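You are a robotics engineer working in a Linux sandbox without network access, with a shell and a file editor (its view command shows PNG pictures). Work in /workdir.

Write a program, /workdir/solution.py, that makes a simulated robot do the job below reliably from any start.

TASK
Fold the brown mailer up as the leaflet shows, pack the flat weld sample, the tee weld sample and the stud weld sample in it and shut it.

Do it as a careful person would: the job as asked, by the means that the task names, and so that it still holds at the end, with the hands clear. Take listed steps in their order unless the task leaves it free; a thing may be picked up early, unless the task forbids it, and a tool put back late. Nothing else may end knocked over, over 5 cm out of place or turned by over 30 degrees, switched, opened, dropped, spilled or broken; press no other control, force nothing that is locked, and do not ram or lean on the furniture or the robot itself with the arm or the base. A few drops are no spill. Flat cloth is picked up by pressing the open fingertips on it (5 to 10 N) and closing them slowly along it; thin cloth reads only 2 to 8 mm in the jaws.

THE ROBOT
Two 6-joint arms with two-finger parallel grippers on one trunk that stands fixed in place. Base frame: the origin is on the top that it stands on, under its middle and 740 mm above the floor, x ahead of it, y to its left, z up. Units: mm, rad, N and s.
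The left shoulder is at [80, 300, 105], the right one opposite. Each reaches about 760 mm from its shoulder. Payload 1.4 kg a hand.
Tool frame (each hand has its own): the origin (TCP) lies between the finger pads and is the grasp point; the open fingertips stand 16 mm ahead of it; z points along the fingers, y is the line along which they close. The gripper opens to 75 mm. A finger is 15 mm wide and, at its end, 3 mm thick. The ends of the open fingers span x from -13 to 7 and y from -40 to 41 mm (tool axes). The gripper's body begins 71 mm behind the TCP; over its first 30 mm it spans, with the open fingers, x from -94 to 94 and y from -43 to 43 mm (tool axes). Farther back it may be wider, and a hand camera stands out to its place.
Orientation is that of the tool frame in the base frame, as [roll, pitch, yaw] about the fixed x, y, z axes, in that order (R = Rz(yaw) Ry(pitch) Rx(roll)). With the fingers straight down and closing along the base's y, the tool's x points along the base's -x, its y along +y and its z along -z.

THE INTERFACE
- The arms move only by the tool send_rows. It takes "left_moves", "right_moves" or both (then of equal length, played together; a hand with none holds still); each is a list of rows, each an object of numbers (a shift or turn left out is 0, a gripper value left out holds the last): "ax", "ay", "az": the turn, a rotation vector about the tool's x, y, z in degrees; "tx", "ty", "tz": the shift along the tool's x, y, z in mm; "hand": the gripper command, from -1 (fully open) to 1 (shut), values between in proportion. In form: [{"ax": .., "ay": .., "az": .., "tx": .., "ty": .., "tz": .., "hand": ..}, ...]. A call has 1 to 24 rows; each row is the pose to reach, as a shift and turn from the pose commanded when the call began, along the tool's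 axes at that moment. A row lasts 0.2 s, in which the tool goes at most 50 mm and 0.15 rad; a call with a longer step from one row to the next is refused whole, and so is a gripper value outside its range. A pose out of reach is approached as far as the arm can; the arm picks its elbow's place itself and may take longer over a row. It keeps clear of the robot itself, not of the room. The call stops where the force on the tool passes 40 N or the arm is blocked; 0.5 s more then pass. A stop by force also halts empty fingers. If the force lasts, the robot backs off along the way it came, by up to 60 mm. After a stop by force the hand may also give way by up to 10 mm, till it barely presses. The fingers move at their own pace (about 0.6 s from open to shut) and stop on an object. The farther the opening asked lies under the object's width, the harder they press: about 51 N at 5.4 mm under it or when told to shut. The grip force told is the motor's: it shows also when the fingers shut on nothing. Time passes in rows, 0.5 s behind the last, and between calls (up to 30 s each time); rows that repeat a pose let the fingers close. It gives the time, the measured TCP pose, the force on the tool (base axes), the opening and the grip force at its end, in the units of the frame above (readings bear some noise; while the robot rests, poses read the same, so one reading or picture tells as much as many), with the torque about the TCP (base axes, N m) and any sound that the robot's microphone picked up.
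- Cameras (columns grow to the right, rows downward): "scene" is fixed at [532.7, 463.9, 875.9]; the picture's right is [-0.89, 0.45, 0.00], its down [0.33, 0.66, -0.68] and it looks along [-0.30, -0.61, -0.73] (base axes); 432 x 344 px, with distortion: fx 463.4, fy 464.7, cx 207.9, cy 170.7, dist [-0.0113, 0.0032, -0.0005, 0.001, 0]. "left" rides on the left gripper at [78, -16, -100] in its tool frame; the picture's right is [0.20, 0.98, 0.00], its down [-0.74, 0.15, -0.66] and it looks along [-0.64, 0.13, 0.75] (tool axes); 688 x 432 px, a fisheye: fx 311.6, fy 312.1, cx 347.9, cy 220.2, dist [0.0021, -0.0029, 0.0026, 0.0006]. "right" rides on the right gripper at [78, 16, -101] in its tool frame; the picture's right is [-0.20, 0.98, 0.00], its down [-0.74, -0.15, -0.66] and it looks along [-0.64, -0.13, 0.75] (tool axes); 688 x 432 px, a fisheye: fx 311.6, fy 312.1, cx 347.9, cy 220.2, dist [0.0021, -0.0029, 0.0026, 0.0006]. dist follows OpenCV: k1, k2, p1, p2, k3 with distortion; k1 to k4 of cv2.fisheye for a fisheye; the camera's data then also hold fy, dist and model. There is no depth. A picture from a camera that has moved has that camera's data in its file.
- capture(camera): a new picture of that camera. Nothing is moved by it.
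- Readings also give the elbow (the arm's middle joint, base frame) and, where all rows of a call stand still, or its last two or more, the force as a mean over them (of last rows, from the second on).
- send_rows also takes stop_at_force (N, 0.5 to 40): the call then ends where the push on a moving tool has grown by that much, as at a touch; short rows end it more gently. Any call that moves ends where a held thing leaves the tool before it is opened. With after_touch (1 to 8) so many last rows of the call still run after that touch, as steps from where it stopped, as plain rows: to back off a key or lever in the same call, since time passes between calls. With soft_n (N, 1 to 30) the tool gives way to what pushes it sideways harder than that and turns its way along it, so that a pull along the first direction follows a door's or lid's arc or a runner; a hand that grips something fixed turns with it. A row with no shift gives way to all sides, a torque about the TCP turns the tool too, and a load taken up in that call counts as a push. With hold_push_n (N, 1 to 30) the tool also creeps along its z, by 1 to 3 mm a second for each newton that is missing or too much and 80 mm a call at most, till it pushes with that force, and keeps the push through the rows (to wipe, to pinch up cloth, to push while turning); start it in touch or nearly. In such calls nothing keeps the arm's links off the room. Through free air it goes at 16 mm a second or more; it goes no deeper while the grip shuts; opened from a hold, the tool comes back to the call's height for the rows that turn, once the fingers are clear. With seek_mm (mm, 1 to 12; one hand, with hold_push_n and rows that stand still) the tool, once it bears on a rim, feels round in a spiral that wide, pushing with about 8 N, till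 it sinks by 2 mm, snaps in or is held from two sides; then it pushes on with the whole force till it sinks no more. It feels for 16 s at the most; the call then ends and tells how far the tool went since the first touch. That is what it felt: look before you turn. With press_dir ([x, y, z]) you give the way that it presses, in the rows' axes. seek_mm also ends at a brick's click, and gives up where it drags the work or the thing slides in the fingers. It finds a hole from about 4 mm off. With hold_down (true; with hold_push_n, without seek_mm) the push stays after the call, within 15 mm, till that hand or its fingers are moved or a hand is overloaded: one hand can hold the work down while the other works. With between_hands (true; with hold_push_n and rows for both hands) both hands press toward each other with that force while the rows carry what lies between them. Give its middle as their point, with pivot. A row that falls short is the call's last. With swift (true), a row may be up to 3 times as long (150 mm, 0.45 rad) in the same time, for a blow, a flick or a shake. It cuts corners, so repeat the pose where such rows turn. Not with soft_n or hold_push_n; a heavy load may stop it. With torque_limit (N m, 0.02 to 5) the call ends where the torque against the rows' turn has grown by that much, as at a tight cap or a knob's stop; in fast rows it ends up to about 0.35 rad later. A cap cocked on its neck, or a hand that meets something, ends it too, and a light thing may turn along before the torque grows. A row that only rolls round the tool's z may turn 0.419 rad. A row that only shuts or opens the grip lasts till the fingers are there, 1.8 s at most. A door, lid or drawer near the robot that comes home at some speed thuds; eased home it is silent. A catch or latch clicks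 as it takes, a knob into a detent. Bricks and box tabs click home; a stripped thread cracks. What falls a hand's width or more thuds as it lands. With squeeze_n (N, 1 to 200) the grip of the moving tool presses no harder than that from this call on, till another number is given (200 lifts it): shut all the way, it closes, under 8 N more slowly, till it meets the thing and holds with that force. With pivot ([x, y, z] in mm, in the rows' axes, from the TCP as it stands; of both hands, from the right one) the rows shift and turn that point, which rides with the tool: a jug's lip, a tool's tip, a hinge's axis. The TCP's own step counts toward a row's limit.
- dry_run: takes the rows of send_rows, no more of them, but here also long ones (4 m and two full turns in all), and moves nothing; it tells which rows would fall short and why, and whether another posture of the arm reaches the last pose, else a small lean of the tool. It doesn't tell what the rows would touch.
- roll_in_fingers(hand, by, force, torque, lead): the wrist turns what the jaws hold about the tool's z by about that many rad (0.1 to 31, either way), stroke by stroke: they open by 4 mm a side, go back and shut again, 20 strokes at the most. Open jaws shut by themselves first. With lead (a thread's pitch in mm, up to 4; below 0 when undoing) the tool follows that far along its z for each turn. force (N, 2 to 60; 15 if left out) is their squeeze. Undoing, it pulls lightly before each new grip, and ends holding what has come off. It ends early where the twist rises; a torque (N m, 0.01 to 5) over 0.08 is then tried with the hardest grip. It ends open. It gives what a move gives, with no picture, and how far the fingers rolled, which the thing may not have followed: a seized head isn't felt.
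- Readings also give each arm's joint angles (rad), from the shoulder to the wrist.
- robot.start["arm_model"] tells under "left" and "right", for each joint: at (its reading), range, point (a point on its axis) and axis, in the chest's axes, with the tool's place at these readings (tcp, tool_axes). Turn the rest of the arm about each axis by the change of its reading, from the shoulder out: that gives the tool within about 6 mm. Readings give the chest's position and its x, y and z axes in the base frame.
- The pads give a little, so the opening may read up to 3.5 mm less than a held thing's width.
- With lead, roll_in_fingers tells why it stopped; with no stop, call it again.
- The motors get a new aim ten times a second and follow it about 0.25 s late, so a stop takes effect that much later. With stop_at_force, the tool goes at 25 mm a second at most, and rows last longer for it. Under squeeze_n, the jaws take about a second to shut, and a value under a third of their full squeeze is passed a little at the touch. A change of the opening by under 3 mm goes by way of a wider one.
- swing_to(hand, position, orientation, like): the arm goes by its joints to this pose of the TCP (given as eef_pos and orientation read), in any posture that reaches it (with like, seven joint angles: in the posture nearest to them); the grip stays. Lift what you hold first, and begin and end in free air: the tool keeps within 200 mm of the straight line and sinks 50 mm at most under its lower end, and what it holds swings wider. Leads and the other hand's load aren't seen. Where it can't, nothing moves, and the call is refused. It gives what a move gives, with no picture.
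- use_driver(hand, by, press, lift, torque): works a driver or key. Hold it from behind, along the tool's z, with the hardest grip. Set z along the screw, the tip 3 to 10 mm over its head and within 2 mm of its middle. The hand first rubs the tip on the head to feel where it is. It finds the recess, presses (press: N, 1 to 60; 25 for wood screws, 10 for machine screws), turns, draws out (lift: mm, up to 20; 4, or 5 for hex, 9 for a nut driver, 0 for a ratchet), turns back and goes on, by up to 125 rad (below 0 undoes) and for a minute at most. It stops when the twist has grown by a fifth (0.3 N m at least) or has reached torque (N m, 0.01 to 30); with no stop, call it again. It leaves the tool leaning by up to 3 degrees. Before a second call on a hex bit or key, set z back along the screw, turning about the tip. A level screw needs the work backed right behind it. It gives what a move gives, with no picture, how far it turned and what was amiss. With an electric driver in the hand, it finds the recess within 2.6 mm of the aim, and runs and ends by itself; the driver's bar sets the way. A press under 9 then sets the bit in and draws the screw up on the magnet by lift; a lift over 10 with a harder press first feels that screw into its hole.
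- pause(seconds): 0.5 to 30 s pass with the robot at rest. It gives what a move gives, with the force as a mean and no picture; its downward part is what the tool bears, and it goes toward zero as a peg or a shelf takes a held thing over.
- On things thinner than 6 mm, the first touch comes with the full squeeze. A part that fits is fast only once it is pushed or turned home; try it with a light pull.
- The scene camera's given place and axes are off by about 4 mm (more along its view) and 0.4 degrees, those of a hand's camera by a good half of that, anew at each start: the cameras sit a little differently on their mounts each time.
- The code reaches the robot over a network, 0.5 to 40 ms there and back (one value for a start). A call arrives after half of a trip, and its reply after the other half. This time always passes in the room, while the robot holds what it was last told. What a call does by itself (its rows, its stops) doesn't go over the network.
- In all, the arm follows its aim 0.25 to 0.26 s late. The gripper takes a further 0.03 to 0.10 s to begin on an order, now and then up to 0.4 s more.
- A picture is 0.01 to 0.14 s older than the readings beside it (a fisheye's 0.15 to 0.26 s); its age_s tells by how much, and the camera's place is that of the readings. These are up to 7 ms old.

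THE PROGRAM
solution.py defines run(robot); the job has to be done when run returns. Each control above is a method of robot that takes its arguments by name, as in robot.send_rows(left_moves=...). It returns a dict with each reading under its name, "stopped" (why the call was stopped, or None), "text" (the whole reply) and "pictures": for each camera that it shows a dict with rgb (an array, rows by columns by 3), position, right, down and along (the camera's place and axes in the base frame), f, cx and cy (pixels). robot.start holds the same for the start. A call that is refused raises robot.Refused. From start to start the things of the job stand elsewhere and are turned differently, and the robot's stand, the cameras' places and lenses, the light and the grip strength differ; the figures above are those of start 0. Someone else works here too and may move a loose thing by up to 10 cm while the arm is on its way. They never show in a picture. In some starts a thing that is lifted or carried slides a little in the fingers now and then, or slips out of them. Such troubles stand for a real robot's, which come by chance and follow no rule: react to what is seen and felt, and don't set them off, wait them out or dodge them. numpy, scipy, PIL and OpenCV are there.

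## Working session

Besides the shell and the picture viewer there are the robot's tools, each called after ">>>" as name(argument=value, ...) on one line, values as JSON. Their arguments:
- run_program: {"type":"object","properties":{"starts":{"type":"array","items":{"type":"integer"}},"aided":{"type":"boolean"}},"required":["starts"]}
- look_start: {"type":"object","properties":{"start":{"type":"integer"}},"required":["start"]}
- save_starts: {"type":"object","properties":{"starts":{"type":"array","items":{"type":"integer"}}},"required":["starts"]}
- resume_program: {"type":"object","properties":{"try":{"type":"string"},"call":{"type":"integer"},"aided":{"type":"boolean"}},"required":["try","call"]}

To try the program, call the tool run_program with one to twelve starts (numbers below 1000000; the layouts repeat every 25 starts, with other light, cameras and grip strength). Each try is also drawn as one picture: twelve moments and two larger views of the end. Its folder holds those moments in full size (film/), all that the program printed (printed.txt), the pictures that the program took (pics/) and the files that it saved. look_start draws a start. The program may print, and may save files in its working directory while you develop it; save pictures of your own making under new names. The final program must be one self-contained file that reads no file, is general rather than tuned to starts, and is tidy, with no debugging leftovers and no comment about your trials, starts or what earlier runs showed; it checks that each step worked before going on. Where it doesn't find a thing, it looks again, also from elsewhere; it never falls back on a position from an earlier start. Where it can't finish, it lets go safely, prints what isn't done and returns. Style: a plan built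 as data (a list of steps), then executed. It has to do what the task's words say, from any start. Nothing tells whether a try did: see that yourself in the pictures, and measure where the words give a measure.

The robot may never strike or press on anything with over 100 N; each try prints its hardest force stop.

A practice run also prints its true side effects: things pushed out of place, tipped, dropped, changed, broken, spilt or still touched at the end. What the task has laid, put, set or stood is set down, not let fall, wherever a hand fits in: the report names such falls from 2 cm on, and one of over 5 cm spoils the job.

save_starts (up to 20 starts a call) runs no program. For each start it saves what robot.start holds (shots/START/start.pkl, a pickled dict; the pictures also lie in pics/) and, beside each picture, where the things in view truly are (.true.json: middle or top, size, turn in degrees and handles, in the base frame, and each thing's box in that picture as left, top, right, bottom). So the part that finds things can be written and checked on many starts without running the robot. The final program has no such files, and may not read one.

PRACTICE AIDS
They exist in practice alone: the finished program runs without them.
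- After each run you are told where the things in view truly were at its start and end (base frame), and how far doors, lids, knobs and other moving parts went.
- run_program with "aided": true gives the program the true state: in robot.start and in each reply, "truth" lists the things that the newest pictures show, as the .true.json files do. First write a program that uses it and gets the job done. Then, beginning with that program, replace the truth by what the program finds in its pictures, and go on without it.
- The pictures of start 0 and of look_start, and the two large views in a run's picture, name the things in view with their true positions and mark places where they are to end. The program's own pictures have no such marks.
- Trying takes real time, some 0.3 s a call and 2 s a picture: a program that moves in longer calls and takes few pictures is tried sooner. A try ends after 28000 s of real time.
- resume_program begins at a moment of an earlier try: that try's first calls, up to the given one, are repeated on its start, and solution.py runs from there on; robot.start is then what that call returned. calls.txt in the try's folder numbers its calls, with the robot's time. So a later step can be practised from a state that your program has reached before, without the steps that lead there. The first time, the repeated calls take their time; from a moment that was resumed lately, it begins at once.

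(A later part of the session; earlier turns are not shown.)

```bash
cd /workdir; cat src/a_geom.py src/b_box.py src/c_arm.py src/d_rig.py
```

```text
"""Fold a roll-end mailer, pack three weld samples in it and shut it."""
import re
from contextlib import suppress
from copy import copy
from functools import cached_property
from itertools import chain, product
from types import SimpleNamespace

import cv2
import numpy as np
from scipy.ndimage import maximum_filter1d
from scipy.sparse.csgraph import dijkstra
from scipy.spatial import ConvexHull
from scipy.spatial.transform import Rotation

AHEAD, ALONG, UP = np.eye(3)
HANDS = ("left", "right")


class Trouble(Exception):
    """A step did not work."""


# ---------------------------------------------------------------- geometry

def sind(a):
    return np.sin(np.radians(a))


def cosd(a):
    return np.cos(np.radians(a))


def unit(v):
    v = np.asarray(v, float)
    return v / np.linalg.norm(v)


def rotation(vector):
    return cv2.Rodrigues(np.asarray(vector, float))[0]


def turn_of(matrix):
    return Rotation.from_matrix(matrix).as_rotvec()


def rigid(matrix=np.eye(3), point=(0, 0, 0)):
    out = np.eye(4)
    out[:3, :3], out[:3, 3] = matrix, point
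    return out


def shift(x=0.0, y=0.0, z=0.0):
    return rigid(point=(x, y, z))


def turn(axis, degrees, about=(0, 0, 0)):
    matrix = rotation(unit(axis) * np.radians(degrees))
    return rigid(matrix, about - matrix @ about)


def pose(point, z, x):
    """The frame at a point with the given z axis and its x axis as near to x as can be."""
    z = unit(z)
    x = unit(x - z * np.dot(x, z))
    return rigid(np.column_stack([x, np.cross(z, x), z]), point)


def planar(x, y, yaw):
    return shift(x, y) @ turn(UP, yaw)


def inverse(frame):
    return rigid(frame[:3, :3].T, -frame[:3, :3].T @ frame[:3, 3])


def apply(frame, points):
    return np.asarray(points, float) @ frame[:3, :3].T + frame[:3, 3]


def between(a, b, part):
    matrix = a[:3, :3] @ rotation(turn_of(a[:3, :3].T @ b[:3, :3]) * part)
    return rigid(matrix, a[:3, 3] + (b[:3, 3] - a[:3, 3]) * part)


def apart(a, b):
    """Distance in mm and angle in degrees between two frames."""
    return np.linalg.norm(a[:3, 3] - b[:3, 3]), np.degrees(np.linalg.norm(turn_of(a[:3, :3].T @ b[:3, :3])))


def distance(a, b):
    """Between two places on the table."""
    return np.hypot(a[0] - b[0], a[1] - b[1])


def wrap(degrees, period=360):
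    return (degrees + period / 2) % period - period / 2


# ---------------------------------------------------------------- the mailer
# Mailer frame: origin under the middle of the floor panel, y toward the lid, z up.

CARD, LID = 3.0, 99.6
OPPOSITE = {"+": "-", "-": "+"}


def mirrored(half):
    return half + [(-x, y) for x, y in reversed(half)]


def make_panels():
    """name: (parent, point on the crease, outward direction, outline), all in the flat blank."""
    ear = [(85, 110.4), (108, 109.2), (133, 95), (133, 59), (129, 54.4), (85, 54.4)]
    panels = {
        "floor": (None, (0, 0), (1, 0), mirrored([(88.2, -51.6), (88.2, 51.5)])),
        "front": ("floor", (0, -51.6), (0, -1), mirrored(
            [(3.5, -104), (8, -107.6), (9.5, -112.8), (86, -112.8), (86, -51.6)])),
        "back": ("floor", (0, 51.5), (0, 1), mirrored([(86, 51.5), (86, 112.4)])),
        "lid": ("back", (0, 112.4), (0, 1), mirrored([(78.5, 112.4), (78.5, 212)])),
        "tuck": ("lid", (0, 212), (0, 1), mirrored(
            [(73.3, 212), (73.3, 248), (70.6, 258), (63.3, 265.3), (53.3, 268)])),
    }
    for side, sign in (("+", 1), ("-", -1)):
        for name, parent, x, y, outline in (
                ("wing", "lid", 77.1, 171, [(77.1, 115), (92, 119), (104, 127), (118, 141), (129.6, 157),
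                                            (129.4, 186), (82, 205), (77.1, 205)]),
                ("back ear", "back", 85, 82, ear),
                ("front ear", "front", 85, -82, [(x, -y) for x, y in ear]),
                ("outer", "floor", 88.2, 0, [(88.2, -52.6), (149.3, -52.6), (149.3, 52.6), (88.2, 52.6)]),
                ("top", "outer" + side, 149.3, 0, [(149.3, -50), (156.2, -50), (156.2, 50), (149.3, 50)]),
                ("inner", "top" + side, 156.2, 0, [(156.2, -49.5), (215.5, -46.5), (215.5, -9), (218.5, -8),
                                                   (218.5, 8), (215.5, 9), (215.5, 46.5), (156.2, 49.5)])):
            panels[name + side] = (parent, (sign * x, y), (sign, 0), [(sign * a, b) for a, b in outline])
    return panels


PANELS = make_panels()
HULLS = {name: ConvexHull(panel[3]).equations for name, panel in PANELS.items()}
HINGES = [name for name in PANELS if name != "floor"]
# Crease frames: x away from the crease along the flat panel, y along the crease, z out of the inner face.
CREASE = {name: pose((*point, CARD / 2), UP, np.array([*out, 0.0])) for name, (_, point, out, _) in PANELS.items()}


def fold(degrees):
    """A fold about a crease, in that crease's frame."""
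    c, s = cosd(degrees), sind(degrees)
    return np.array([[c, 0, -s, 0], [0, 1, 0, 0], [s, 0, c, 0], [0, 0, 0, 1]])


def lineage(name):
    """The creases that a panel hangs on."""
    return [] if name == "floor" else [name] + lineage(PANELS[name][0])


class Mailer:
    """Where the mailer lies and how far each crease is folded."""

    def __init__(self, place=(0, 0, 0), angles=None):
        self.place = np.array(place, float)
        self.angles = dict.fromkeys(HINGES, 0.0) | (angles or {})
        self.frame = planar(*self.place)
        self.moved = {"floor": self.frame}
        for name in HINGES:
            self.moved[name] = self.flap(name) @ inverse(CREASE[name])
        self.panels = np.array(list(self.moved.values()))  # from the flat blank to where each panel now is

    def but(self, angles):
        return Mailer(self.place, self.angles | angles)

    def crease(self, name):
        """The crease's frame, fixed to the parent panel."""
        return self.moved[PANELS[name][0]] @ CREASE[name]

    def flap(self, name):
        """The crease's frame, fixed to the panel itself."""
        return self.crease(name) @ fold(self.angles[name])

    def distances(self, spheres, touched=()):
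        """How far spheres (x, y, z, radius) stay from each raised panel that doesn't hang on a touched crease."""
        out = {}
        for name, frame in self.moved.items():
            if name in self.raised and not set(lineage(name)) & set(touched):
                flat = apply(inverse(frame), spheres[:, :3])
                beside = (flat[:, :2] @ HULLS[name][:, :2].T + HULLS[name][:, 2]).max(1).clip(0)
                out[name] = (np.hypot(beside, flat[:, 2] - CARD / 2) - spheres[:, 3]).min() - CARD / 2
        return out

    @cached_property
    def raised(self):
        return {name for name, frame in self.moved.items() if max(PANELS[name][3] @ frame[2, :2]) + frame[2, 3] > 12}

# ---------------------------------------------------------------- the arms
# All hand poses are those of the point between the fingertips, with the tool's axes.

JOINTS = [0, 1, 3, 4, 5, 6]
FINGERTIP = shift(1.5, 0, 16)
HALF_TURN = turn(UP, 180)
STRAIGHT_ELBOW = 0.45
STIFFNESS = np.array([300, 450, 450, 11, 12, 11.0])  # N m / rad, of the joints' servos
FLEX = np.array([0, 0.5, 0, 10, 10, 10]) / 1000  # rad / N m, unseen by the motors
POLE = np.array([(0, 0, 20, 50), (0, 0, 60, 40)] + [(0, 0, z, 20) for z in range(100, 600, 30)], float)
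FOOT = (62, 300), (42, 106)  # middle and half size of the plate that an arm stands on


def hand_spheres(width, side):
    """The hand as spheres (x, y, z, radius) in the tool frame."""
    spheres = [(-80, 0, -102, 15), (10, 4 * side, -118, 8), (35, 8 * side, -113, 8), (58, 12 * side, -108, 8),
               (81, 16 * side, -103, 16)]
    spheres += [(-44, 0, z, 31) for z in (-110, -140, -172)] + [(x, 0, -76, 18) for x in (-5, -42, -78)]
    for sign in (-1, 1):
        spheres += [(x, sign * max(32, width / 2 + 20), -74, 17) for x in (-5, -42, -78)]
        spheres += [(x, sign * (width / 2 + r - 2), z, r) for x, z, r in (
            (4, 13, 3), (-2, 13, 3), (3, 5, 4), (-7, 5, 4), (2, -7, 6), (-15, -7, 6), (0, -24, 9), (-26, -24, 9),
            (-3, -45, 13), (-28, -45, 13), (-50, -50, 11))]
    return np.array(spheres, float)


def clearance(a, b):
    return (np.linalg.norm(a[:, None, :3] - b[None, :, :3], axis=2) - a[:, None, 3] - b[None, :, 3]).min()


def off_feet(spheres):
    """How far spheres keep from the plates that the arms stand on."""
    beside = np.abs(np.c_[spheres[:, 0], np.abs(spheres[:, 1])] - FOOT[0]) - FOOT[1]
    return (np.linalg.norm(np.c_[beside, spheres[:, 2] - 10].clip(0), axis=1) - spheres[:, 3]).min()


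class Arm:
    """One arm's kinematics, with the errors of its joints and its footing that the pictures have shown."""

    def __init__(self, start, name):
        model, chest = start["arm_model"][name], np.array(start["chest position"])
        self.name, self.side = name, 1 if name == "right" else -1
        self.home = np.array(model["at"])[JOINTS]
        self.range = np.array(model["range"])[JOINTS]
        self.range[2, 0] = STRAIGHT_ELBOW
        self.points = np.array(model["point"])[JOINTS] + chest
        self.axes = np.array([unit(axis) for axis in np.array(model["axis"])[JOINTS]])
        u, _, v = np.linalg.svd(np.array(model["tool_axes"]).T)
        self.tool = rigid(u @ v, np.array(model["tcp"]) + chest)
        self.foot = self.points[0] * (1, 1, 0)
        self.offsets, self.footing = np.zeros(6), np.eye(4)
        self.trim, self.load = np.zeros(6), POLE[:0]
        self.joints = self.home
        self.read(start)
        self.commanded, self.goal = self.tcp, self.tip()

    def read(self, reply):
        name = self.name
        self.tcp = rigid(Rotation.from_euler("xyz", reply[name + "_orientation"]).as_matrix(),
                         reply[name + "_eef_pos"])
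        self.joints = self.solve(self.tcp, np.array(reply[name + "_joint angles"])[JOINTS])[0]
        self.width = reply[name + "_width"]
        self.gripping = self.width > 1 and reply[name + "_finger_force"] > 3
        self.force = np.array(reply[name + "_contact_force"])

    def chain(self, q):
        """The tool frame, and each joint's point and axis."""
        matrix, offset, points, axes = np.eye(3), np.zeros(3), [], []
        for point, axis, angle in zip(self.points, self.axes, q - self.home):
            points.append(matrix @ point + offset)
            axes.append(matrix @ axis)
            matrix = matrix @ rotation(axis * angle)
            offset = points[-1] - matrix @ point
        return rigid(matrix, offset) @ self.tool, np.array(points), np.array(axes)

    def solve(self, tcp, q, slack=0.4, stiff=200):
        """Joint angles near q, and up to some slack past their ends, for a tool frame; and the error left."""
        low, high = self.range[:, 0] - slack, self.range[:, 1] + slack
        low[2] = self.range[2, 0]
        for _ in range(60):
            now, points, axes = self.chain(q)
            error = np.r_[tcp[:3, 3] - now[:3, 3], stiff * turn_of(tcp[:3, :3] @ now[:3, :3].T)]
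            jacobian = np.vstack([np.cross(axes, now[:3, 3] - points).T, stiff * axes.T])
            free = np.ones(6, bool)
            for _ in range(2):
                step = (jacobian * free).T @ np.linalg.solve(jacobian * free @ jacobian.T + 9 * np.eye(6), error)
                free &= ~((q <= low) & (step < 0) | (q >= high) & (step > 0))
            if np.abs(step).max() < 1e-4:
                break
            q = np.clip(q + step * min(1, 0.4 / np.abs(step).max()), low, high)
        return q, error

    def within(self, q):
        return np.clip(q, self.range[:, 0] + 0.012, self.range[:, 1] - 0.012)

    def sag(self, q):
        """How far the links' weight bends the joints beyond their readings."""
        tcp, points, axes = self.chain(q)
        masses = ((1.3, points[1:3].mean(0), 2), (1.0, points[2:4].mean(0), 3), (0.45, points[3:5].mean(0), 4),
                  (0.4, points[5], 5), (0.8, apply(tcp, (-35, 0, -80)), 6))
        torque = np.zeros(6)
        for mass, middle, n in masses:
            torque[:n] -= 9.81e-3 * mass * np.cross(axes[:n], middle - points[:n])[:, 2]
        return FLEX * torque

    def tip(self, q=None):
        """Where the fingertips truly are at these readings."""
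        q = self.joints if q is None else q
        return self.footing @ self.chain(q + self.offsets + self.sag(q))[0] @ FINGERTIP

    def readings_for(self, tip):
        """The readings at which the fingertips are at a pose, and the room left to the joints' ends."""
        tcp, q = inverse(self.footing) @ tip @ inverse(FINGERTIP), self.home.copy()
        away = tcp[:3, 3] - 200 * tcp[:3, 2] - self.points[0]
        q[0] = self.axes[0, 2] * np.arctan2(away[1], away[0])
        now, _, axes = self.chain(q)
        q[5] = np.clip(turn_of(tcp[:3, :3] @ now[:3, :3].T) @ axes[5], -2, 2)
        q, error = self.solve(tcp, q)
        q = q - self.offsets - self.sag(q)
        return q, min(*(q - self.range[:, 0]), *(self.range[:, 1] - q), 0.5 - np.linalg.norm(error) / 2)

    def nearest(self, tip, q):
        """Readings near q for a pose, the hand leaning where a joint is at its end; and how far they miss it."""
        bend = self.offsets + self.sag(q)
        true = copy(self)
        true.home, true.tool = self.home - bend, self.tool @ FINGERTIP
        q, error = true.solve(inverse(self.footing) @ tip, self.within(q), -0.012, 15)
        return q, np.linalg.norm(error[:3])

    def aside(self, degrees):
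        """A pose in the air, with the arm swung outward by an angle."""
        out = apply(turn(UP, -degrees * self.side), AHEAD)
        return pose(self.foot + 270 * out + 140 * UP, 0.2 * out - UP, -out)

    def lean_for(self, q, point, force):
        """How far the command has to lead the joints for the hand to push with a force at a point."""
        _, points, axes = self.chain(q)
        return np.cross(axes, point - points) @ force / 1000 / STIFFNESS

    def spheres(self, q=None, width=None):
        """The whole arm as spheres."""
        tcp, points, axes = self.chain((self.joints if q is None else q) + self.offsets)
        tcp, points = self.footing @ tcp, apply(self.footing, points)
        hand = np.vstack([self.load, hand_spheres(self.width if width is None else width, self.side)])
        motor = axes[4] * np.sign((points[4] - points[5]) @ axes[4])
        wrist = points[4] - motor * ((points[4] - points[5]) @ motor)
        links = [(*(wrist + 55 * motor), 34), (*(wrist + 82 * motor), 34), (*points[3], 46),
                 (*((points[3] + wrist + 50 * motor) / 2), 36), (*points[2], 48)]
        links += [(*(points[2] + (points[3] - points[2]) * part), 38) for part in (0.2, 0.4, 0.6, 0.8)]
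        links += [(*(points[1] + (points[2] - points[1]) * part), 36) for part in (0.8, 0.6, 0.4, 0.2)]
        links += [(*points[1], 48), (*points[0][:2], 40, 45)]
        return np.vstack([np.c_[apply(tcp, hand[:, :3]), hand[:, 3]], links])

# ---------------------------------------------------------------- moving

ROW_MM, ROW_DEGREES = 42, 7.5
GIVE = 0.12  # mm / N, of the links and pads
NO_PUSH = np.zeros(3)
OVER = 90  # mm, the height at which the fingertips pass over the work


def other(hand):
    return HANDS[hand == "left"]


class Rig:
    """Moves the fingertips to poses in the base frame."""

    def __init__(self, robot):
        self.robot = robot
        self.arms = {hand: Arm(robot.start, hand) for hand in HANDS}
        self.push = dict.fromkeys(HANDS, NO_PUSH)
        self.came_by = dict.fromkeys(HANDS, [])
        self.sounds = []
        self.mailer = Mailer()
        self.random = np.random.default_rng(0)

    def take(self, reply):
        for arm in self.arms.values():
            arm.read(reply)
        self.sounds += re.findall(r"\w+", str(reply.get("heard", "")))
        return reply

    def spheres(self):
        return np.vstack([POLE] + [arm.spheres() for arm in self.arms.values()])

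    def send(self, hand, frames, widths=None, **options):
        """Plays tool frames, one a row, with one opening or one for each. Gives why that ended early, or None."""
        arm = self.arms[hand]
        rows = []
        for before, frame, width in zip([arm.commanded] + frames, frames, np.broadcast_to(widths, len(frames))):
            mm, degrees = apart(before, frame)
            n = int(max(mm / 48, degrees / 8.3)) + 1
            rows += [(between(before, frame, (i + 1) / n), width) for i in range(n)]
        for first in range(0, len(rows), 24):
            moves = []
            for frame, width in rows[first:first + 24]:
                step = inverse(arm.commanded) @ frame
                values = np.r_[step[:3, 3], np.degrees(turn_of(step[:3, :3]))]
                moves.append(dict(zip(("tx", "ty", "tz", "ax", "ay", "az"), values.tolist())))
                if width is not None:
                    moves[-1]["hand"] = float(1 - np.clip(width, 0, 75) / 37.5)
            reply = self.take(self.robot.send_rows(**{hand + "_moves": moves}, **options))
            arm.commanded = frame
            stop = reply["stopped"] or next((str(value) for key, value in reply.items() if "reach" in key), None)
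            if reply["stopped"]:
                self.resume(other(hand))
            if stop and "left the tool" in stop and not len(arm.load):
                arm.commanded = arm.tcp
                done = first + int(re.search(r"row (\d+)", stop).group(1)) - 1
                return self.send(hand, *map(list, zip(*rows[done:])), **options)
            if stop:
                arm.commanded, arm.goal, arm.trim, self.push[hand] = arm.tcp, arm.tip(), np.zeros(6), NO_PUSH
                return stop
        return None

    def resume(self, hand):
        """A stop also ends the other hand's push, so that is taken up again."""
        arm, push = self.arms[hand], self.push[hand]
        arm.commanded, self.push[hand] = arm.tcp, NO_PUSH
        if push.any():
            self.move(hand, [arm.goal], push=push)

    def command(self, hand, tip, push, near):
        """The joint command for the fingertips to be at a pose and push with a force."""
        arm = self.arms[hand]
        q, miss = arm.nearest(shift(*(GIVE * push)) @ tip, near)
        if miss > 15:
            raise Trouble("a pose is out of the %s arm's reach" % hand)
        return arm.within(q + arm.trim + arm.lean_for(q, tip[:3, 3], push))

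    def move(self, hand, tips, widths=None, push=NO_PUSH, mm=30, degrees=6, rest=0, **options):
        """Goes in straight lines through poses; the push is reached at the first of them."""
        arm = self.arms[hand]
        rows, q, push = [], arm.joints, np.asarray(push, float)
        for tip, width in zip(tips, np.broadcast_to(widths, len(tips))):
            distance, angle = apart(arm.goal, tip)
            n = int(max(distance / mm, angle / degrees, np.linalg.norm(push - self.push[hand]) / 7)) + 1
            for part in np.arange(1, n + 1) / n:
                q = self.command(hand, between(arm.goal, tip, part), self.push[hand] * (1 - part) + push * part, q)
                rows.append((arm.chain(q)[0], width))
            arm.goal, self.push[hand] = tip, push
        return self.send(hand, *map(list, zip(*rows, *rows[-1:] * rest)), **options)

    def grip(self, hand, width, squeeze=200):
        """Works the jaws where the hand stands. Gives the opening."""
        arm = self.arms[hand]
        self.send(hand, [arm.commanded] * 2, width, squeeze_n=squeeze)
        return arm.width

    def settle(self, hand, mm=2):
        """Leads the command until the soft joints have the fingertips at their goal."""
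        arm = self.arms[hand]
        for _ in range(3):
            error = arm.nearest(arm.goal, arm.joints)[0] - arm.joints
            if max(apart(arm.tip(), arm.tip(arm.joints + error))) < mm:
                break
            arm.trim = np.clip(arm.trim + 0.75 * error, -0.08, 0.08)
            self.move(hand, [arm.goal], push=self.push[hand], rest=1)

    def rise(self, hand, height, width=None):
        """Straight up till the fingertips have that height."""
        arm = self.arms[hand]
        if self.push[hand].any():
            self.move(hand, [shift(z=8) @ arm.goal])
        arm.trim = np.zeros(6)
        if arm.goal[2, 3] < height - 8:
            self.move(hand, [shift(z=height - arm.goal[2, 3]) @ arm.goal], width)

    def margin(self, hand, q, width, others=POLE, touched=()):
        """The room left in a posture: to other things, the arms' roots, the table, the stand's rear and the mailer."""
        spheres = self.arms[hand].spheres(q, width)
        return min(clearance(spheres, others), clearance(spheres[:-13], spheres[-5:]) - 15, off_feet(spheres[:-13]) - 3,
                   10 + min(z - radius for _, _, z, radius in spheres[:-1] if radius > 14),
                   80 + min(x - radius + 0.35 * z for x, _, z, radius in spheres[:-2]),
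                   *self.mailer.distances(spheres, touched).values())

    def route(self, hand, last, over, width):
        """Joint angles, one set a row, on a clear way to a posture that keeps the fingertips above a height."""
        arm = self.arms[hand]
        first = arm.solve(arm.commanded, arm.joints)[0]
        others = np.vstack([POLE, self.arms[other(hand)].spheres()])
        floor = min(over, arm.tip(first)[2, 3], arm.tip(last)[2, 3])

        ends = [(q, self.margin(hand, q, width, others) - 2) for q in (first, last)]

        def margin(q):
            wanted = min(22, *(room + 30 * np.abs(q - end)[:3].max() for end, room in ends))
            return min(self.margin(hand, q, width, others), arm.tip(q)[2, 3] - floor + 35) - wanted

        def rows(a, b):
            tips = [arm.tip(q) for q in np.linspace(a, b, 5)]
            mm, degrees = 4 * np.max(list(map(apart, tips, tips[1:])), 0)
            return list(np.linspace(a, b, int(max(mm / ROW_MM, degrees / ROW_DEGREES)) + 2)[1:])

        if all(margin(q) > 0 for q in rows(first, last)):
            return rows(first, last)
        along = np.linspace(first, last, 5)
        vias = [arm.nearest(shift(*(unit(arm.tip(q)[:3, 3] * (1, 1, 0) - arm.foot) * out + up * UP))
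                            @ arm.tip(q), q)[0] for q in along for out, up in ((-120, 30), (-60, 30), (0, 60), (80, 40))]
        vias += self.came_by[hand][::-2][:12]
        for enough in (0, -8, -8, -16, -16):
            scatter = self.random.normal(0, (0.25, 0.3, 0.35, 0.3, 0.3, 0.3), (100, 6))
            scattered = arm.within(np.repeat(along, 20, 0) + scatter)
            nodes = np.array([first, last] + [q for q in chain(vias, scattered) if margin(q) > enough + 3])
            lengths = np.linalg.norm((nodes[:, None] - nodes) * (1, 1, 1, 0.5, 0.5, 0.3), axis=2) ** 1.2 + 0.1
            clear = set()
            for _ in range(150):
                before, way = dijkstra(lengths, indices=1, return_predecessors=True)[1], [0]
                while before[way[-1]] >= 0:
                    way.append(before[way[-1]])
                if way[-1] != 1:
                    break
                for a, b in zip(way, way[1:]):
                    if (a, b) not in clear and not all(margin(q) > enough for q in rows(nodes[a], nodes[b])):
                        lengths[a, b] = lengths[b, a] = 0
                        break
                    clear.add((a, b))
                else:
                    return [q for a, b in zip(way, way[1:]) for q in rows(nodes[a], nodes[b])]
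        raise Trouble("there is no clear way for the %s hand" % hand)

    def travel(self, hand, tip, width=None, over=OVER, push=NO_PUSH):
        """Goes by the joints to a pose, with the fingertips kept above the work on the way."""
        arm = self.arms[hand]
        for extra in (0, 30, 60):
            self.rise(hand, over + extra)
            arm.trim, self.push[hand] = np.zeros(6), NO_PUSH
            last = arm.nearest(shift(z=max(0, over - tip[2, 3])) @ tip, arm.readings_for(tip)[0])[0]
            way = self.came_by[hand] = self.route(hand, last, over + extra, max(arm.width, width or 0))
            arm.goal = arm.tip(last)
            stop = self.send(hand, [arm.chain(q)[0] for q in way], width, squeeze_n=200)
            if not stop or apart(arm.tip(), arm.tip(last))[0] < 25:
                break
        else:
            raise Trouble("the %s hand was stopped on its way: %s" % (hand, stop))
        if apart(arm.goal, tip)[0] > 1 or push.any():
            self.move(hand, [tip], push=push)

    def make_way(self, hand, tips, swept=POLE[:0]):
        """Swings the other arm aside, as far as these poses and further swept spheres need it."""
        arm, idle = self.arms[hand], self.arms[other(hand)]
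        needed = [arm.within(arm.readings_for(tip)[0]) for tip in tips]
        needed += [arm.joints + (needed[0] - arm.joints) * part for part in (0.33, 0.67)]
        taken = np.vstack([arm.spheres(q, 75) for q in needed] + [swept])
        if clearance(idle.spheres()[:-5], taken) > 70 or self.push[idle.name].any():
            return
        for aside in (idle.aside(degrees) for degrees in range(5, 90, 16)):
            if clearance(idle.spheres(idle.readings_for(aside)[0])[:-5], taken) > 80:
                break
        self.travel(idle.name, aside, over=130)

    def wait(self, seconds):
        self.take(self.robot.pause(seconds=seconds))

    def room(self, hand, tips, touched=HINGES, width=20):
        """How well an arm can take these poses: the least margin of its joints (rad / 100) and to obstacles (mm)."""
        arm, least, before = self.arms[hand], np.inf, None
        fixed = np.vstack([POLE, [(*self.arms[other(hand)].points[0][:2], z, 72) for z in (50, 110, 170)]])
        for tip in tips:
            q, room = arm.readings_for(tip)
            if room < -0.3 or before is not None and np.abs(q - before).max() > 2.6:
                return -99
            least, before = min(least, 100 * room + 4, self.margin(hand, q, width, fixed, touched)), q
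        return least

    def choose(self, ways, hands=HANDS, touched=HINGES, width=20):
        """From ways, which map keys to poses, the better ones first: a hand, a key and the hand's way round."""
        tried = []
        for key, tips in ways.items():
            tried += [(self.room(hand, [tip @ flip for tip in tips], touched, width), hand, key, flip)
                      for hand in hands for flip in (np.eye(4), HALF_TURN)]
            room, *best = max(tried, key=lambda option: option[0])
            if room > 12:
                break
        if room < -8:
            raise Trouble("neither arm has room for this step")
        return best
```

```bash
cd /workdir; cat src/e_view.py src/e_z_samples.py; sed -n 1,200p src/f_eyes.py
```

```text
# ---------------------------------------------------------------- pictures

class View:
    """A picture, its lens and the spheres that may block it. Points are given in the camera's axes: right, down, along."""

    def __init__(self, picture, blockers=POLE):
        self.blockers = blockers
        self.rgb = picture["rgb"].astype(np.float32)
        self.focus = np.array([picture["f"], picture["fy"]])
        self.middle = np.array([picture["cx"], picture["cy"]])
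        self.bend, self.fisheye = picture["dist"], picture["model"] == "fisheye"
        axes = np.array([picture["right"], picture["down"], picture["along"]]).T
        u, _, v = np.linalg.svd(axes)
        self.given = rigid(u @ v, picture["position"])
        self.grey = self.rgb.mean(2)
        self.level = np.log(self.grey + 6)
        self.slopes = {}
        self.smooth = cv2.GaussianBlur(self.rgb, (0, 0), 0.7)
        red, _, blue = self.smooth[self.grey > 40].T
        self.warm = np.percentile((red - blue) / (red + blue + 20), 88)
        warmth = cv2.GaussianBlur(3 * self.rgb[..., 0] - 2 * self.rgb[..., 2], (0, 0), 1)
        dark = (warmth < 0.68 * np.percentile(self.grey, 70)).astype(np.uint8)
        dark = cv2.morphologyEx(dark, cv2.MORPH_OPEN, np.ones((9, 9) if self.fisheye else (4, 4), np.uint8))
        self.usable = 1 - cv2.dilate(dark, np.ones((9, 9), np.uint8)).astype(np.float32)

    def pixels(self, points):
        x, y, z = np.moveaxis(points, -1, 0)
        k = self.bend
        if self.fisheye:
            off = np.hypot(x, y) + 1e-9
            angle = np.arctan2(off, z)
            square = np.minimum(angle ** 2, 2)
            scale = angle * (1 + square * (k[0] + square * (k[1] + square * (k[2] + square * k[3])))) / off
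            u, v = x * scale, y * scale
        else:
            x, y = x / np.maximum(z, 1), y / np.maximum(z, 1)
            square = np.minimum(x * x + y * y, 2)
            scale = 1 + square * (k[0] + square * (k[1] + square * k[4]))
            u = x * scale + 2 * k[2] * x * y + k[3] * (square + 2 * x * x)
            v = y * scale + k[2] * (square + 2 * y * y) + 2 * k[3] * x * y
        return np.stack([u, v], -1) * self.focus + self.middle

    @staticmethod
    def sample(image, pixels):
        """An image's values at pixels, zero outside it."""
        flat = pixels.reshape(-1, 2).astype(np.float32)
        grid = np.resize(flat, (len(flat) // 512 + 1, 512, 2))
        values = cv2.remap(image, grid, None, cv2.INTER_LINEAR).reshape(-1, *image.shape[2:])
        return values[:len(flat)].reshape(*pixels.shape[:-1], *image.shape[2:])

    def slope(self, pixels, normals, blur):
        """The step in log brightness at pixels, across lines with these normals."""
        if blur not in self.slopes:
            smooth = cv2.GaussianBlur(self.level, (0, 0), blur)
            self.slopes[blur] = np.dstack(np.gradient(smooth)[::-1]) * 2.5 * np.hypot(blur, 1)
        return (self.sample(self.slopes[blur], pixels) * normals).sum(-1)

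    def fingertip(self, near):
        """The pixel of the fingertip's end near a pixel, or None where it doesn't stand out."""
        left, top = np.round(near - 20).astype(int)
        patch = cv2.resize(cv2.GaussianBlur(self.grey, (0, 0), 0.7)[top:top + 41, left:left + 41], None, fx=4, fy=4)
        finger, behind = np.percentile(patch[110:], 8), np.median(patch[:80])
        _, labels, sizes, _ = cv2.connectedComponentsWithStats((patch < (finger + behind) / 2).astype(np.uint8))
        if behind < 1.5 * finger or len(sizes) < 2:
            return None
        rows, columns = np.nonzero(labels == 1 + sizes[1:, cv2.CC_STAT_AREA].argmax())
        end = rows < rows.min() + 12
        if rows.min() < 8 or np.ptp(columns[end]) > 56:
            return None
        return (np.array([columns[end].mean(), rows.min()]) - 1.5) / 4 + (left, top)

# ---------------------------------------------------------------- the samples
# Sample frames: origin under the middle, x along the bar, the tee's stem or the stud's shank, z up.

def block(x0, x1, half_width, z0, z1):
    return np.array([(x, y, z) for x in (x0, x1) for y in (-half_width, half_width) for z in (z0, z1)], float)


def rod(x0, x1, radius, z):
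    return np.array([(x, radius * cosd(a), z + radius * sind(a)) for x in (x0, x1) for a in range(0, 360, 36)])


SOLIDS = {"flat": [block(-50, 50, 15, 0, 16)],
          "tee": [block(-22, -12, 25, 0, 18), block(-12, 22, 5, 0, 18)],
          "stud": [block(-29, -21, 19, 0, 21), rod(-21, 21, 6.5, 10.5), rod(21, 29, 10.5, 10.5)]}
# A sample that slips out of the fingers may land on its plate.
ON_END = {"tee": "tee on end", "stud": "stud on end"}
for lying, sole in (("tee", (-22, 0, 9)), ("stud", (-29, 0, 10.5))):
    SOLIDS[ON_END[lying]] = [(solid - sole)[:, ::-1] for solid in SOLIDS[lying]]
# name: (width in the jaws, weight in N, where along it the jaws may take it)
SAMPLES = {"flat": (30, 3.7, (0, 28, -28)), "tee": (10, 1.2, (7,)), "stud": (13, 0.9, (0,))}
HOPELESS = 125  # how awkward a grasp may be at the most
PERIOD = {name: 360 if name in ON_END else 180 for name in SOLIDS}


def grasp(name, lean, roll, half, along):
    """The fingertips' pose in a sample's frame: leaning along it and across it, the sloping fingers clear of its ends."""
    across = SAMPLES[name][0]
    height = 4 + 5.5 * sind(lean) + abs(sind(roll)) * (across / 2 + 6)
    tip = turn(AHEAD, roll) @ pose((0, 0, 0), (-sind(lean), 0, -cosd(lean)), AHEAD)
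    return shift(along, 0, height) @ turn(UP, half) @ shift(6.5 - lean / 3) @ tip


class Plan:
    """A picture laid flat on the table: where the table can be seen, and where something grey lies on it."""

    def __init__(self, view, camera, mailer, middle, half, cell, inside=False):
        self.eye, self.cell, steps = camera[:3, 3], cell, np.arange(-half, half + 1, cell)
        self.ground = np.stack(np.meshgrid(steps + middle[0], steps + middle[1], [0.0], indexing="ij"), -1)[:, :, 0]
        at = view.pixels(apply(inverse(camera), self.ground))
        rgb = view.sample(view.smooth, at)
        grey, warmth = rgb.mean(2), rgb[..., 0] - rgb[..., 2]
        tint = warmth / (rgb[..., 0] + rgb[..., 2] + 20)
        seen = (view.sample(np.ones_like(view.grey), at) > 0.99) & (np.linalg.norm(at - view.middle, axis=2) < 335)
        seen &= np.linalg.norm(self.ground - self.eye, axis=2) < 2.6 * self.eye[2]
        seen &= (np.abs(np.abs(self.ground[..., :2]) - FOOT[0]) > FOOT[1]).any(2) | (self.ground[..., 0] < 0)
        if inside:
            seen &= (np.abs(apply(inverse(mailer.frame), self.ground))[..., :2] < (84, 54)).all(2)
        points = self.ground[seen] + CARD * UP
        seen[seen] = ~shadowed(view.blockers + (0, 0, 0, 2.5), self.eye, points) & ~covered(mailer.panels, self.eye, points)
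        warm = np.percentile(tint[seen], 75) if inside and seen.any() else view.warm
        self.seen, self.wood = seen, seen & (tint > warm - 0.07)
        usual = [self.around(values) for values in (warmth, tint, grey)]
        self.light = grey / usual[2].clip(8)
        paler = (usual[1] - tint - 0.025) / 0.04
        paler = paler - 0.6 if inside else np.minimum(paler, (0.8 - warmth / usual[0].clip(8)) / 0.25)
        self.metal = np.float32(np.maximum(paler, (0.58 - self.light) / 0.14).clip(0, 1) * seen)
        self.odd = 0.4 * self.metal if inside else np.float32(np.where(seen, np.maximum(self.metal, ~self.wood), 0.5))
        self.inside = inside

    def around(self, values):
        """The mean of some values over the wood and card nearby."""
        n = int(120 / self.cell) | 1
        weights = np.float32(self.wood) + 1e-4
        return cv2.blur(values * weights, (n, n)) / cv2.blur(weights, (n, n))

    def blobs(self, most):
        """The middles of small grey things, the clearest first."""
        score = cv2.GaussianBlur(self.metal, (0, 0), 10 / self.cell) - cv2.GaussianBlur(self.odd, (0, 0), 36 / self.cell)
        peaks = (score > 0.14) & (score == cv2.dilate(score, np.ones((int(75 / self.cell),) * 2, np.uint8)))
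        return self.ground[peaks][np.argsort(-score[peaks])[:most]]

    def blank_out(self, name, place):
        """Leaves out a sample whose place is known."""
        shape = cv2.dilate(self.shape(name, np.array(place)), np.ones((3, 3), np.uint8))
        i, j = np.round((place[:2] - self.ground[0, 0, :2]) / self.cell).astype(int) - len(shape) // 2
        for image in (self.metal, self.odd):
            image[i:i + len(shape), j:j + len(shape)] *= 1 - shape

    def shape(self, name, place):
        """A sample's outline as the camera would show it, in a square about its place."""
        half, n = 76, int(76 / self.cell)
        mask = np.zeros((2 * n + 1, 2 * n + 1), np.uint8)
        for solid in SOLIDS[name]:
            rays = apply(planar(*place), solid) - self.eye
            flat = (self.eye - rays * self.eye[2] / rays[:, 2:])[:, :2] - place[:2]
            cv2.fillConvexPoly(mask, cv2.convexHull(np.int32(8 * (flat[:, ::-1] + half) / self.cell)), 1, shift=3)
        return mask

    def match(self, name, places):
        """Slides a sample's outlines over the plan. Gives how well the best one fits, and its place."""
        best, ones = [], [np.ones((int(2 * mm / self.cell) | 1,) * 2, np.uint8) for mm in (3, 12)]
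        for place in places:
            inside = self.shape(name, np.array(place))
            near, far = (cv2.dilate(inside, kernel) for kernel in ones)
            hit, stray = (cv2.matchTemplate(image, np.float32(mask), cv2.TM_CCORR)
                          for image, mask in ((self.metal, inside), (self.odd, 1.5 * far - near - 0.5 * inside)))
            fit, n = hit / (inside.sum() + stray), len(inside)
            i, j = np.unravel_index(fit.argmax(), fit.shape)
            light = np.percentile(self.light[i:i + n, j:j + n][inside > 0], 70)
            unlike = {"flat": light - 0.85, "tee": 0.6 - light, "stud": light - 0.65}[name.split()[0]] * (not self.inside)
            best.append((fit[i, j] - max(0, unlike) - 0.04 * (name not in SAMPLES),
                         (*self.ground[i + n // 2, j + n // 2, :2], place[2])))
        return max(best)


def footprint(name, place, margin=0):
    """Points that cover a sample's place on the table."""
    x, y = np.abs(np.vstack(SOLIDS[name])[:, :2]).max(0) + margin
    return apply(planar(*place), [(a, b, 0) for a in np.linspace(-x, x, 7) for b in (-y, 0, y)])


def make_marks():
    """Points along the flat blank's edges: (panel, panel across the edge or -1, x, y, outward x, outward y)."""
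    names, marks = list(PANELS), []
    shapes = [np.float32(PANELS[name][3]) for name in names]
    for index, shape in enumerate(shapes):
        corners = shape if cv2.contourArea(shape, True) > 0 else shape[::-1]
        for a, b in zip(corners, np.roll(corners, -1, 0)):
            n, along = int(np.linalg.norm(b - a) / 5), unit(b - a)
            out = np.array([along[1], -along[0]])
            for point in (a + (b - a) * (i + 0.5) / n for i in range(n)):
                across = next((k for k, outline in enumerate(shapes) if k != index
                               and cv2.pointPolygonTest(outline, tuple(point + 3.5 * out), False) >= 0), -1)
                if across < 0 or PANELS[names[across]][0] != names[index]:
                    marks.append((index, across, *point, *out))
    return np.array(marks)


def outline(mailer):
    """Where the marks now are."""
    flat = np.c_[MARKS[:, 2:4], np.full(len(MARKS), CARD / 2), np.ones(len(MARKS))]
    return np.einsum("nij,nj->ni", mailer.panels[OWNER, :3], flat)


def covered(frames, eye, points):
    """Which points the mailer's panels, in these frames, hide from an eye."""
    hidden = np.zeros(len(points), bool)
    for name, flat in zip(PANELS, np.linalg.inv(frames)):
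        start, ends = apply(flat, eye), apply(flat, points)
        part = (CARD / 2 - start[2]) / (ends[:, 2] - start[2] + 1e-9)
        met = (start + part[:, None] * (ends - start))[:, :2]
        inside = (met @ HULLS[name][:, :2].T + HULLS[name][:, 2]).max(1) < 1.5
        hidden |= inside & (part > 0) & (part < 1) & (np.abs(ends[:, 2] - CARD / 2) > 2.5)
    return hidden


def shadowed(spheres, eye, points):
    """Which points these spheres hide from an eye."""
    middles = spheres[:, :3] - eye
    clear = np.linalg.norm(middles, axis=1) > spheres[:, 3] + 22
    lengths = np.linalg.norm(points - eye, axis=1)[:, None]
    reach = (points - eye) / lengths @ middles[clear].T
    miss = (middles[clear] ** 2).sum(1) - reach ** 2
    return ((reach > 0) & (reach < lengths) & (miss < (spheres[clear, 3] + 1.5) ** 2)).any(1)


def nudge(values):
    """A small shift (mm) and turn (degrees) as a frame."""
    return rigid(rotation(np.radians(values[3:])), values[:3])


def twist(point, axis):
    """Turn and shift at the origin for one degree about an axis."""
    return np.radians(np.r_[axis, np.cross(point, axis)])


def nudges(frame):
    """The twists that go with a nudge's six values in a frame."""
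    axes = frame[:3, :3].T
    return np.vstack([np.c_[0 * axes, axes], [twist(frame[:3, 3], axis) for axis in axes]])


MARKS = make_marks()
OWNER, ACROSS = MARKS[:, 0].astype(int), MARKS[:, 1].astype(int)
IS_CREASE = np.array([k >= 0 and PANELS[list(PANELS)[i]][0] == list(PANELS)[k] for i, k in zip(OWNER, ACROSS)])
HANGS_ON = np.array([[hinge in lineage(name) for hinge in HINGES] for name in PANELS])

# What the pictures tell, and how well it is known beforehand (mm, degrees).
UNKNOWNS = {"place": [30, 30, 8], "angles": [0.2] * len(HINGES), "scene": [4] * 3 + [0.4] * 3,
            "shake": [0.3] * 3 + [0.07] * 3}
for side in HANDS:
    UNKNOWNS |= {side: [2] * 3 + [0.25] * 3, side + " joints": [1, 1, 1, 2.7, 2.7, 2.7],
                 side + " play": [0.05, 0.05, 0.05, 0.2, 0.2, 0.2], side + " footing": [50] * 3 + [0.3, 0.4, 0.01]}
FOOTING_PITCH = -0.9
TABLE = (300, 0), 720  # middle and half size of the square that is searched for samples
ENDS = np.cumsum([len(spread) for spread in UNKNOWNS.values()])
PART = {name: np.arange(end - len(spread), end) for (name, spread), end in zip(UNKNOWNS.items(), ENDS)}


class Eyes:
    """A Kalman filter over the mailer's place and folds and the arms' and cameras' errors, fed by edges."""

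    def __init__(self, rig):
        self.rig = rig
        self.state = np.zeros(ENDS[-1])
        self.doubt = np.diag(np.concatenate(list(UNKNOWNS.values())) ** 2)
        self.posture = {hand: arm.joints for hand, arm in rig.arms.items()}
        self.random = np.random.default_rng(0)
        self.last, self.sightings, self.packed = None, {name: [] for name in SAMPLES}, {}
        self.table = np.zeros((2 * TABLE[1] // 5 + 1,) * 2)
        self.support, self.noted, self.cases, self.warm = 0, 0, [], {}
        for hand, arm in rig.arms.items():
            self.state[PART[hand + " footing"][4]] = FOOTING_PITCH
            tcp, twists = self.tool(hand)
            self.measure(arm.tcp[:3, 3] - tcp[:3, 3], (np.cross(twists[:, :3], tcp[:3, 3]) + twists[:, 3:]).T, 1.5)
        self.tell_arms()

    @property
    def mailer(self):
        return Mailer(self.state[PART["place"]], dict(zip(HINGES, self.state[PART["angles"]])))

    def forget(self, indices, values, spreads):
        self.state[indices] = values
        self.doubt[indices, :] = self.doubt[:, indices] = 0
        self.doubt[indices, indices] = np.square(spreads)

    def measure(self, misses, moves, noise):
        """Takes in measurements, given how far the state misses them and how each unknown moves them."""
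        gain = self.doubt @ moves.T @ np.linalg.inv(moves @ self.doubt @ moves.T + noise ** 2 * np.eye(len(misses)))
        self.state += gain @ misses
        self.doubt -= gain @ moves @ self.doubt

    def expect(self, name, angle, spread=8):
        """A crease has been worked and should now stand at about this angle."""
        self.forget([PART["angles"][HINGES.index(name)]], angle, spread)

    def expect_either(self, *cases):
        """A hand's next look decides between cases, each {crease: (angle, spread)}. Till then the first is taken."""
        self.cases = cases
        for name, values in cases[0].items():
            self.expect(name, *values)

    def loosen(self, names, spread):
        """These creases may have given a little."""
        for index in (PART["angles"][HINGES.index(name)] for name in names):
            self.doubt[index, index] += spread ** 2

    def spread(self, name):
        index = PART["angles"][HINGES.index(name)]
        return np.sqrt(self.doubt[index, index])

    def disturb(self, mm=3, degrees=1.2):
        """The mailer has been touched, so it may have slid."""
        self.doubt[PART["place"], PART["place"]] += np.square([mm, mm, degrees])

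    def carried(self, motion, mm=4, degrees=2):
        """The mailer has gone along with a hand."""
        frame, place = motion @ self.mailer.frame, self.mailer.place
        yaw = np.degrees(np.arctan2(frame[1, 0], frame[0, 0]))
        self.state[PART["place"]] = *frame[:2, 3], place[2] + wrap(yaw - place[2])
        self.disturb(mm, degrees)

    def tool(self, hand):
        """The tool's true frame, and how each unknown moves it."""
        arm, twists = self.rig.arms[hand], np.zeros((len(self.state), 6))
        errors = np.radians(self.state[PART[hand + " joints"]] + self.state[PART[hand + " play"]])
        tcp, points, axes = arm.chain(arm.joints + errors + arm.sag(arm.joints))
        footing = nudge(self.state[PART[hand + " footing"]])
        twists[PART[hand + " joints"]] = twists[PART[hand + " play"]] = list(map(twist, apply(footing, points), axes))
        twists[PART[hand + " footing"]] = nudges(footing)
        return footing @ tcp, twists

    def camera(self, view, name):
        """The camera's true frame, and how each unknown moves it."""
        frame, twists = view.given, np.zeros((len(self.state), 6))
        if name in HANDS:
            tcp, twists = self.tool(name)
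            frame = tcp @ inverse(self.rig.arms[name].tcp) @ frame
        frame = frame @ nudge(self.state[PART[name]] + self.state[PART["shake"]])
        twists[PART[name]] = twists[PART["shake"]] = nudges(frame)
        return frame, twists

    def edges(self, view, name, panels=np.ones(len(PANELS), bool)):
        """The mailer's edges that should show: points, their pixels and how the unknowns move these."""
        mailer, (camera, twists) = self.mailer, self.camera(view, name)
        frames, eye = mailer.panels, camera[:3, 3]
        own, next_to = frames[OWNER], frames[ACROSS]
        flat = np.c_[MARKS[:, 2:4], np.full(len(MARKS), CARD / 2), np.ones(len(MARKS))]
        points, beside = (np.einsum("nij,nj->ni", f, flat)[:, :3] for f in (own, next_to))
        out, face = np.einsum("nij,nj->ni", own[:, :3, :2], MARKS[:, 4:]), own[:, :3, 2]
        along, sight = np.cross(face, out), eye - points
        front, next_front = (np.sign((sight * f[:, :3, 2]).sum(1))[:, None] for f in (own, next_to))
        bend = np.degrees(np.arccos((face * next_to[:, :3, 2]).sum(1).clip(-1, 1)))
        narrow = np.array([panel[:3] in ("top", "inn") for panel in PANELS])[OWNER]
        scored = IS_CREASE & (bend < 10) & (front[:, 0] > 0) & ~narrow
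        folded = IS_CREASE & (bend > 30)
        cut = ~IS_CREASE & ((ACROSS < 0) | (np.linalg.norm(points - beside, axis=1) > 6))
        thick = cut & ((sight * out).sum(1) > 0)
        lift = np.where(folded[:, None], (front * face + next_front * next_to[:, :3, 2]) * 0.75, front * face)
        points = points + CARD / 2 * lift * ~thick[:, None]

        def pixels(p):
            return view.pixels(apply(inverse(camera), p))

        at = pixels(points)
        flow = np.stack([pixels(points + step) - at for step in np.eye(3)], -1)
        tangent = np.einsum("nij,nj->ni", flow, along)
        scale = view.focus[0] / np.linalg.norm(sight, axis=1)
        normals = tangent[:, ::-1] * (1, -1) / np.linalg.norm(tangent, axis=1)[:, None]
        pull = np.einsum("ni,nij->nj", normals, flow)
        widths = thick * CARD * np.abs((pull * face).sum(1)) + scored * 6 * np.abs((pull * out).sum(1))
        shown = ((scored & (widths > 3) | folded | cut) & (view.sample(view.usable, at) > 0.9) & (points[:, 2] > -1)
                 & (np.linalg.norm(tangent, axis=1) > 0.35 * scale) & panels[OWNER])
        for side in "+-":
            if mailer.angles["top" + side] + mailer.angles["inner" + side] > 150:
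                shown &= ~np.isin(OWNER, [list(PANELS).index(wall + " ear" + side) for wall in ("front", "back")])
                shown &= ~(cut & (OWNER == list(PANELS).index("inner" + side)))
        shown[shown] = ~covered(frames, eye, points[shown]) & ~shadowed(view.blockers, eye, points[shown])
        wrench = np.c_[np.cross(points, pull), pull]
```

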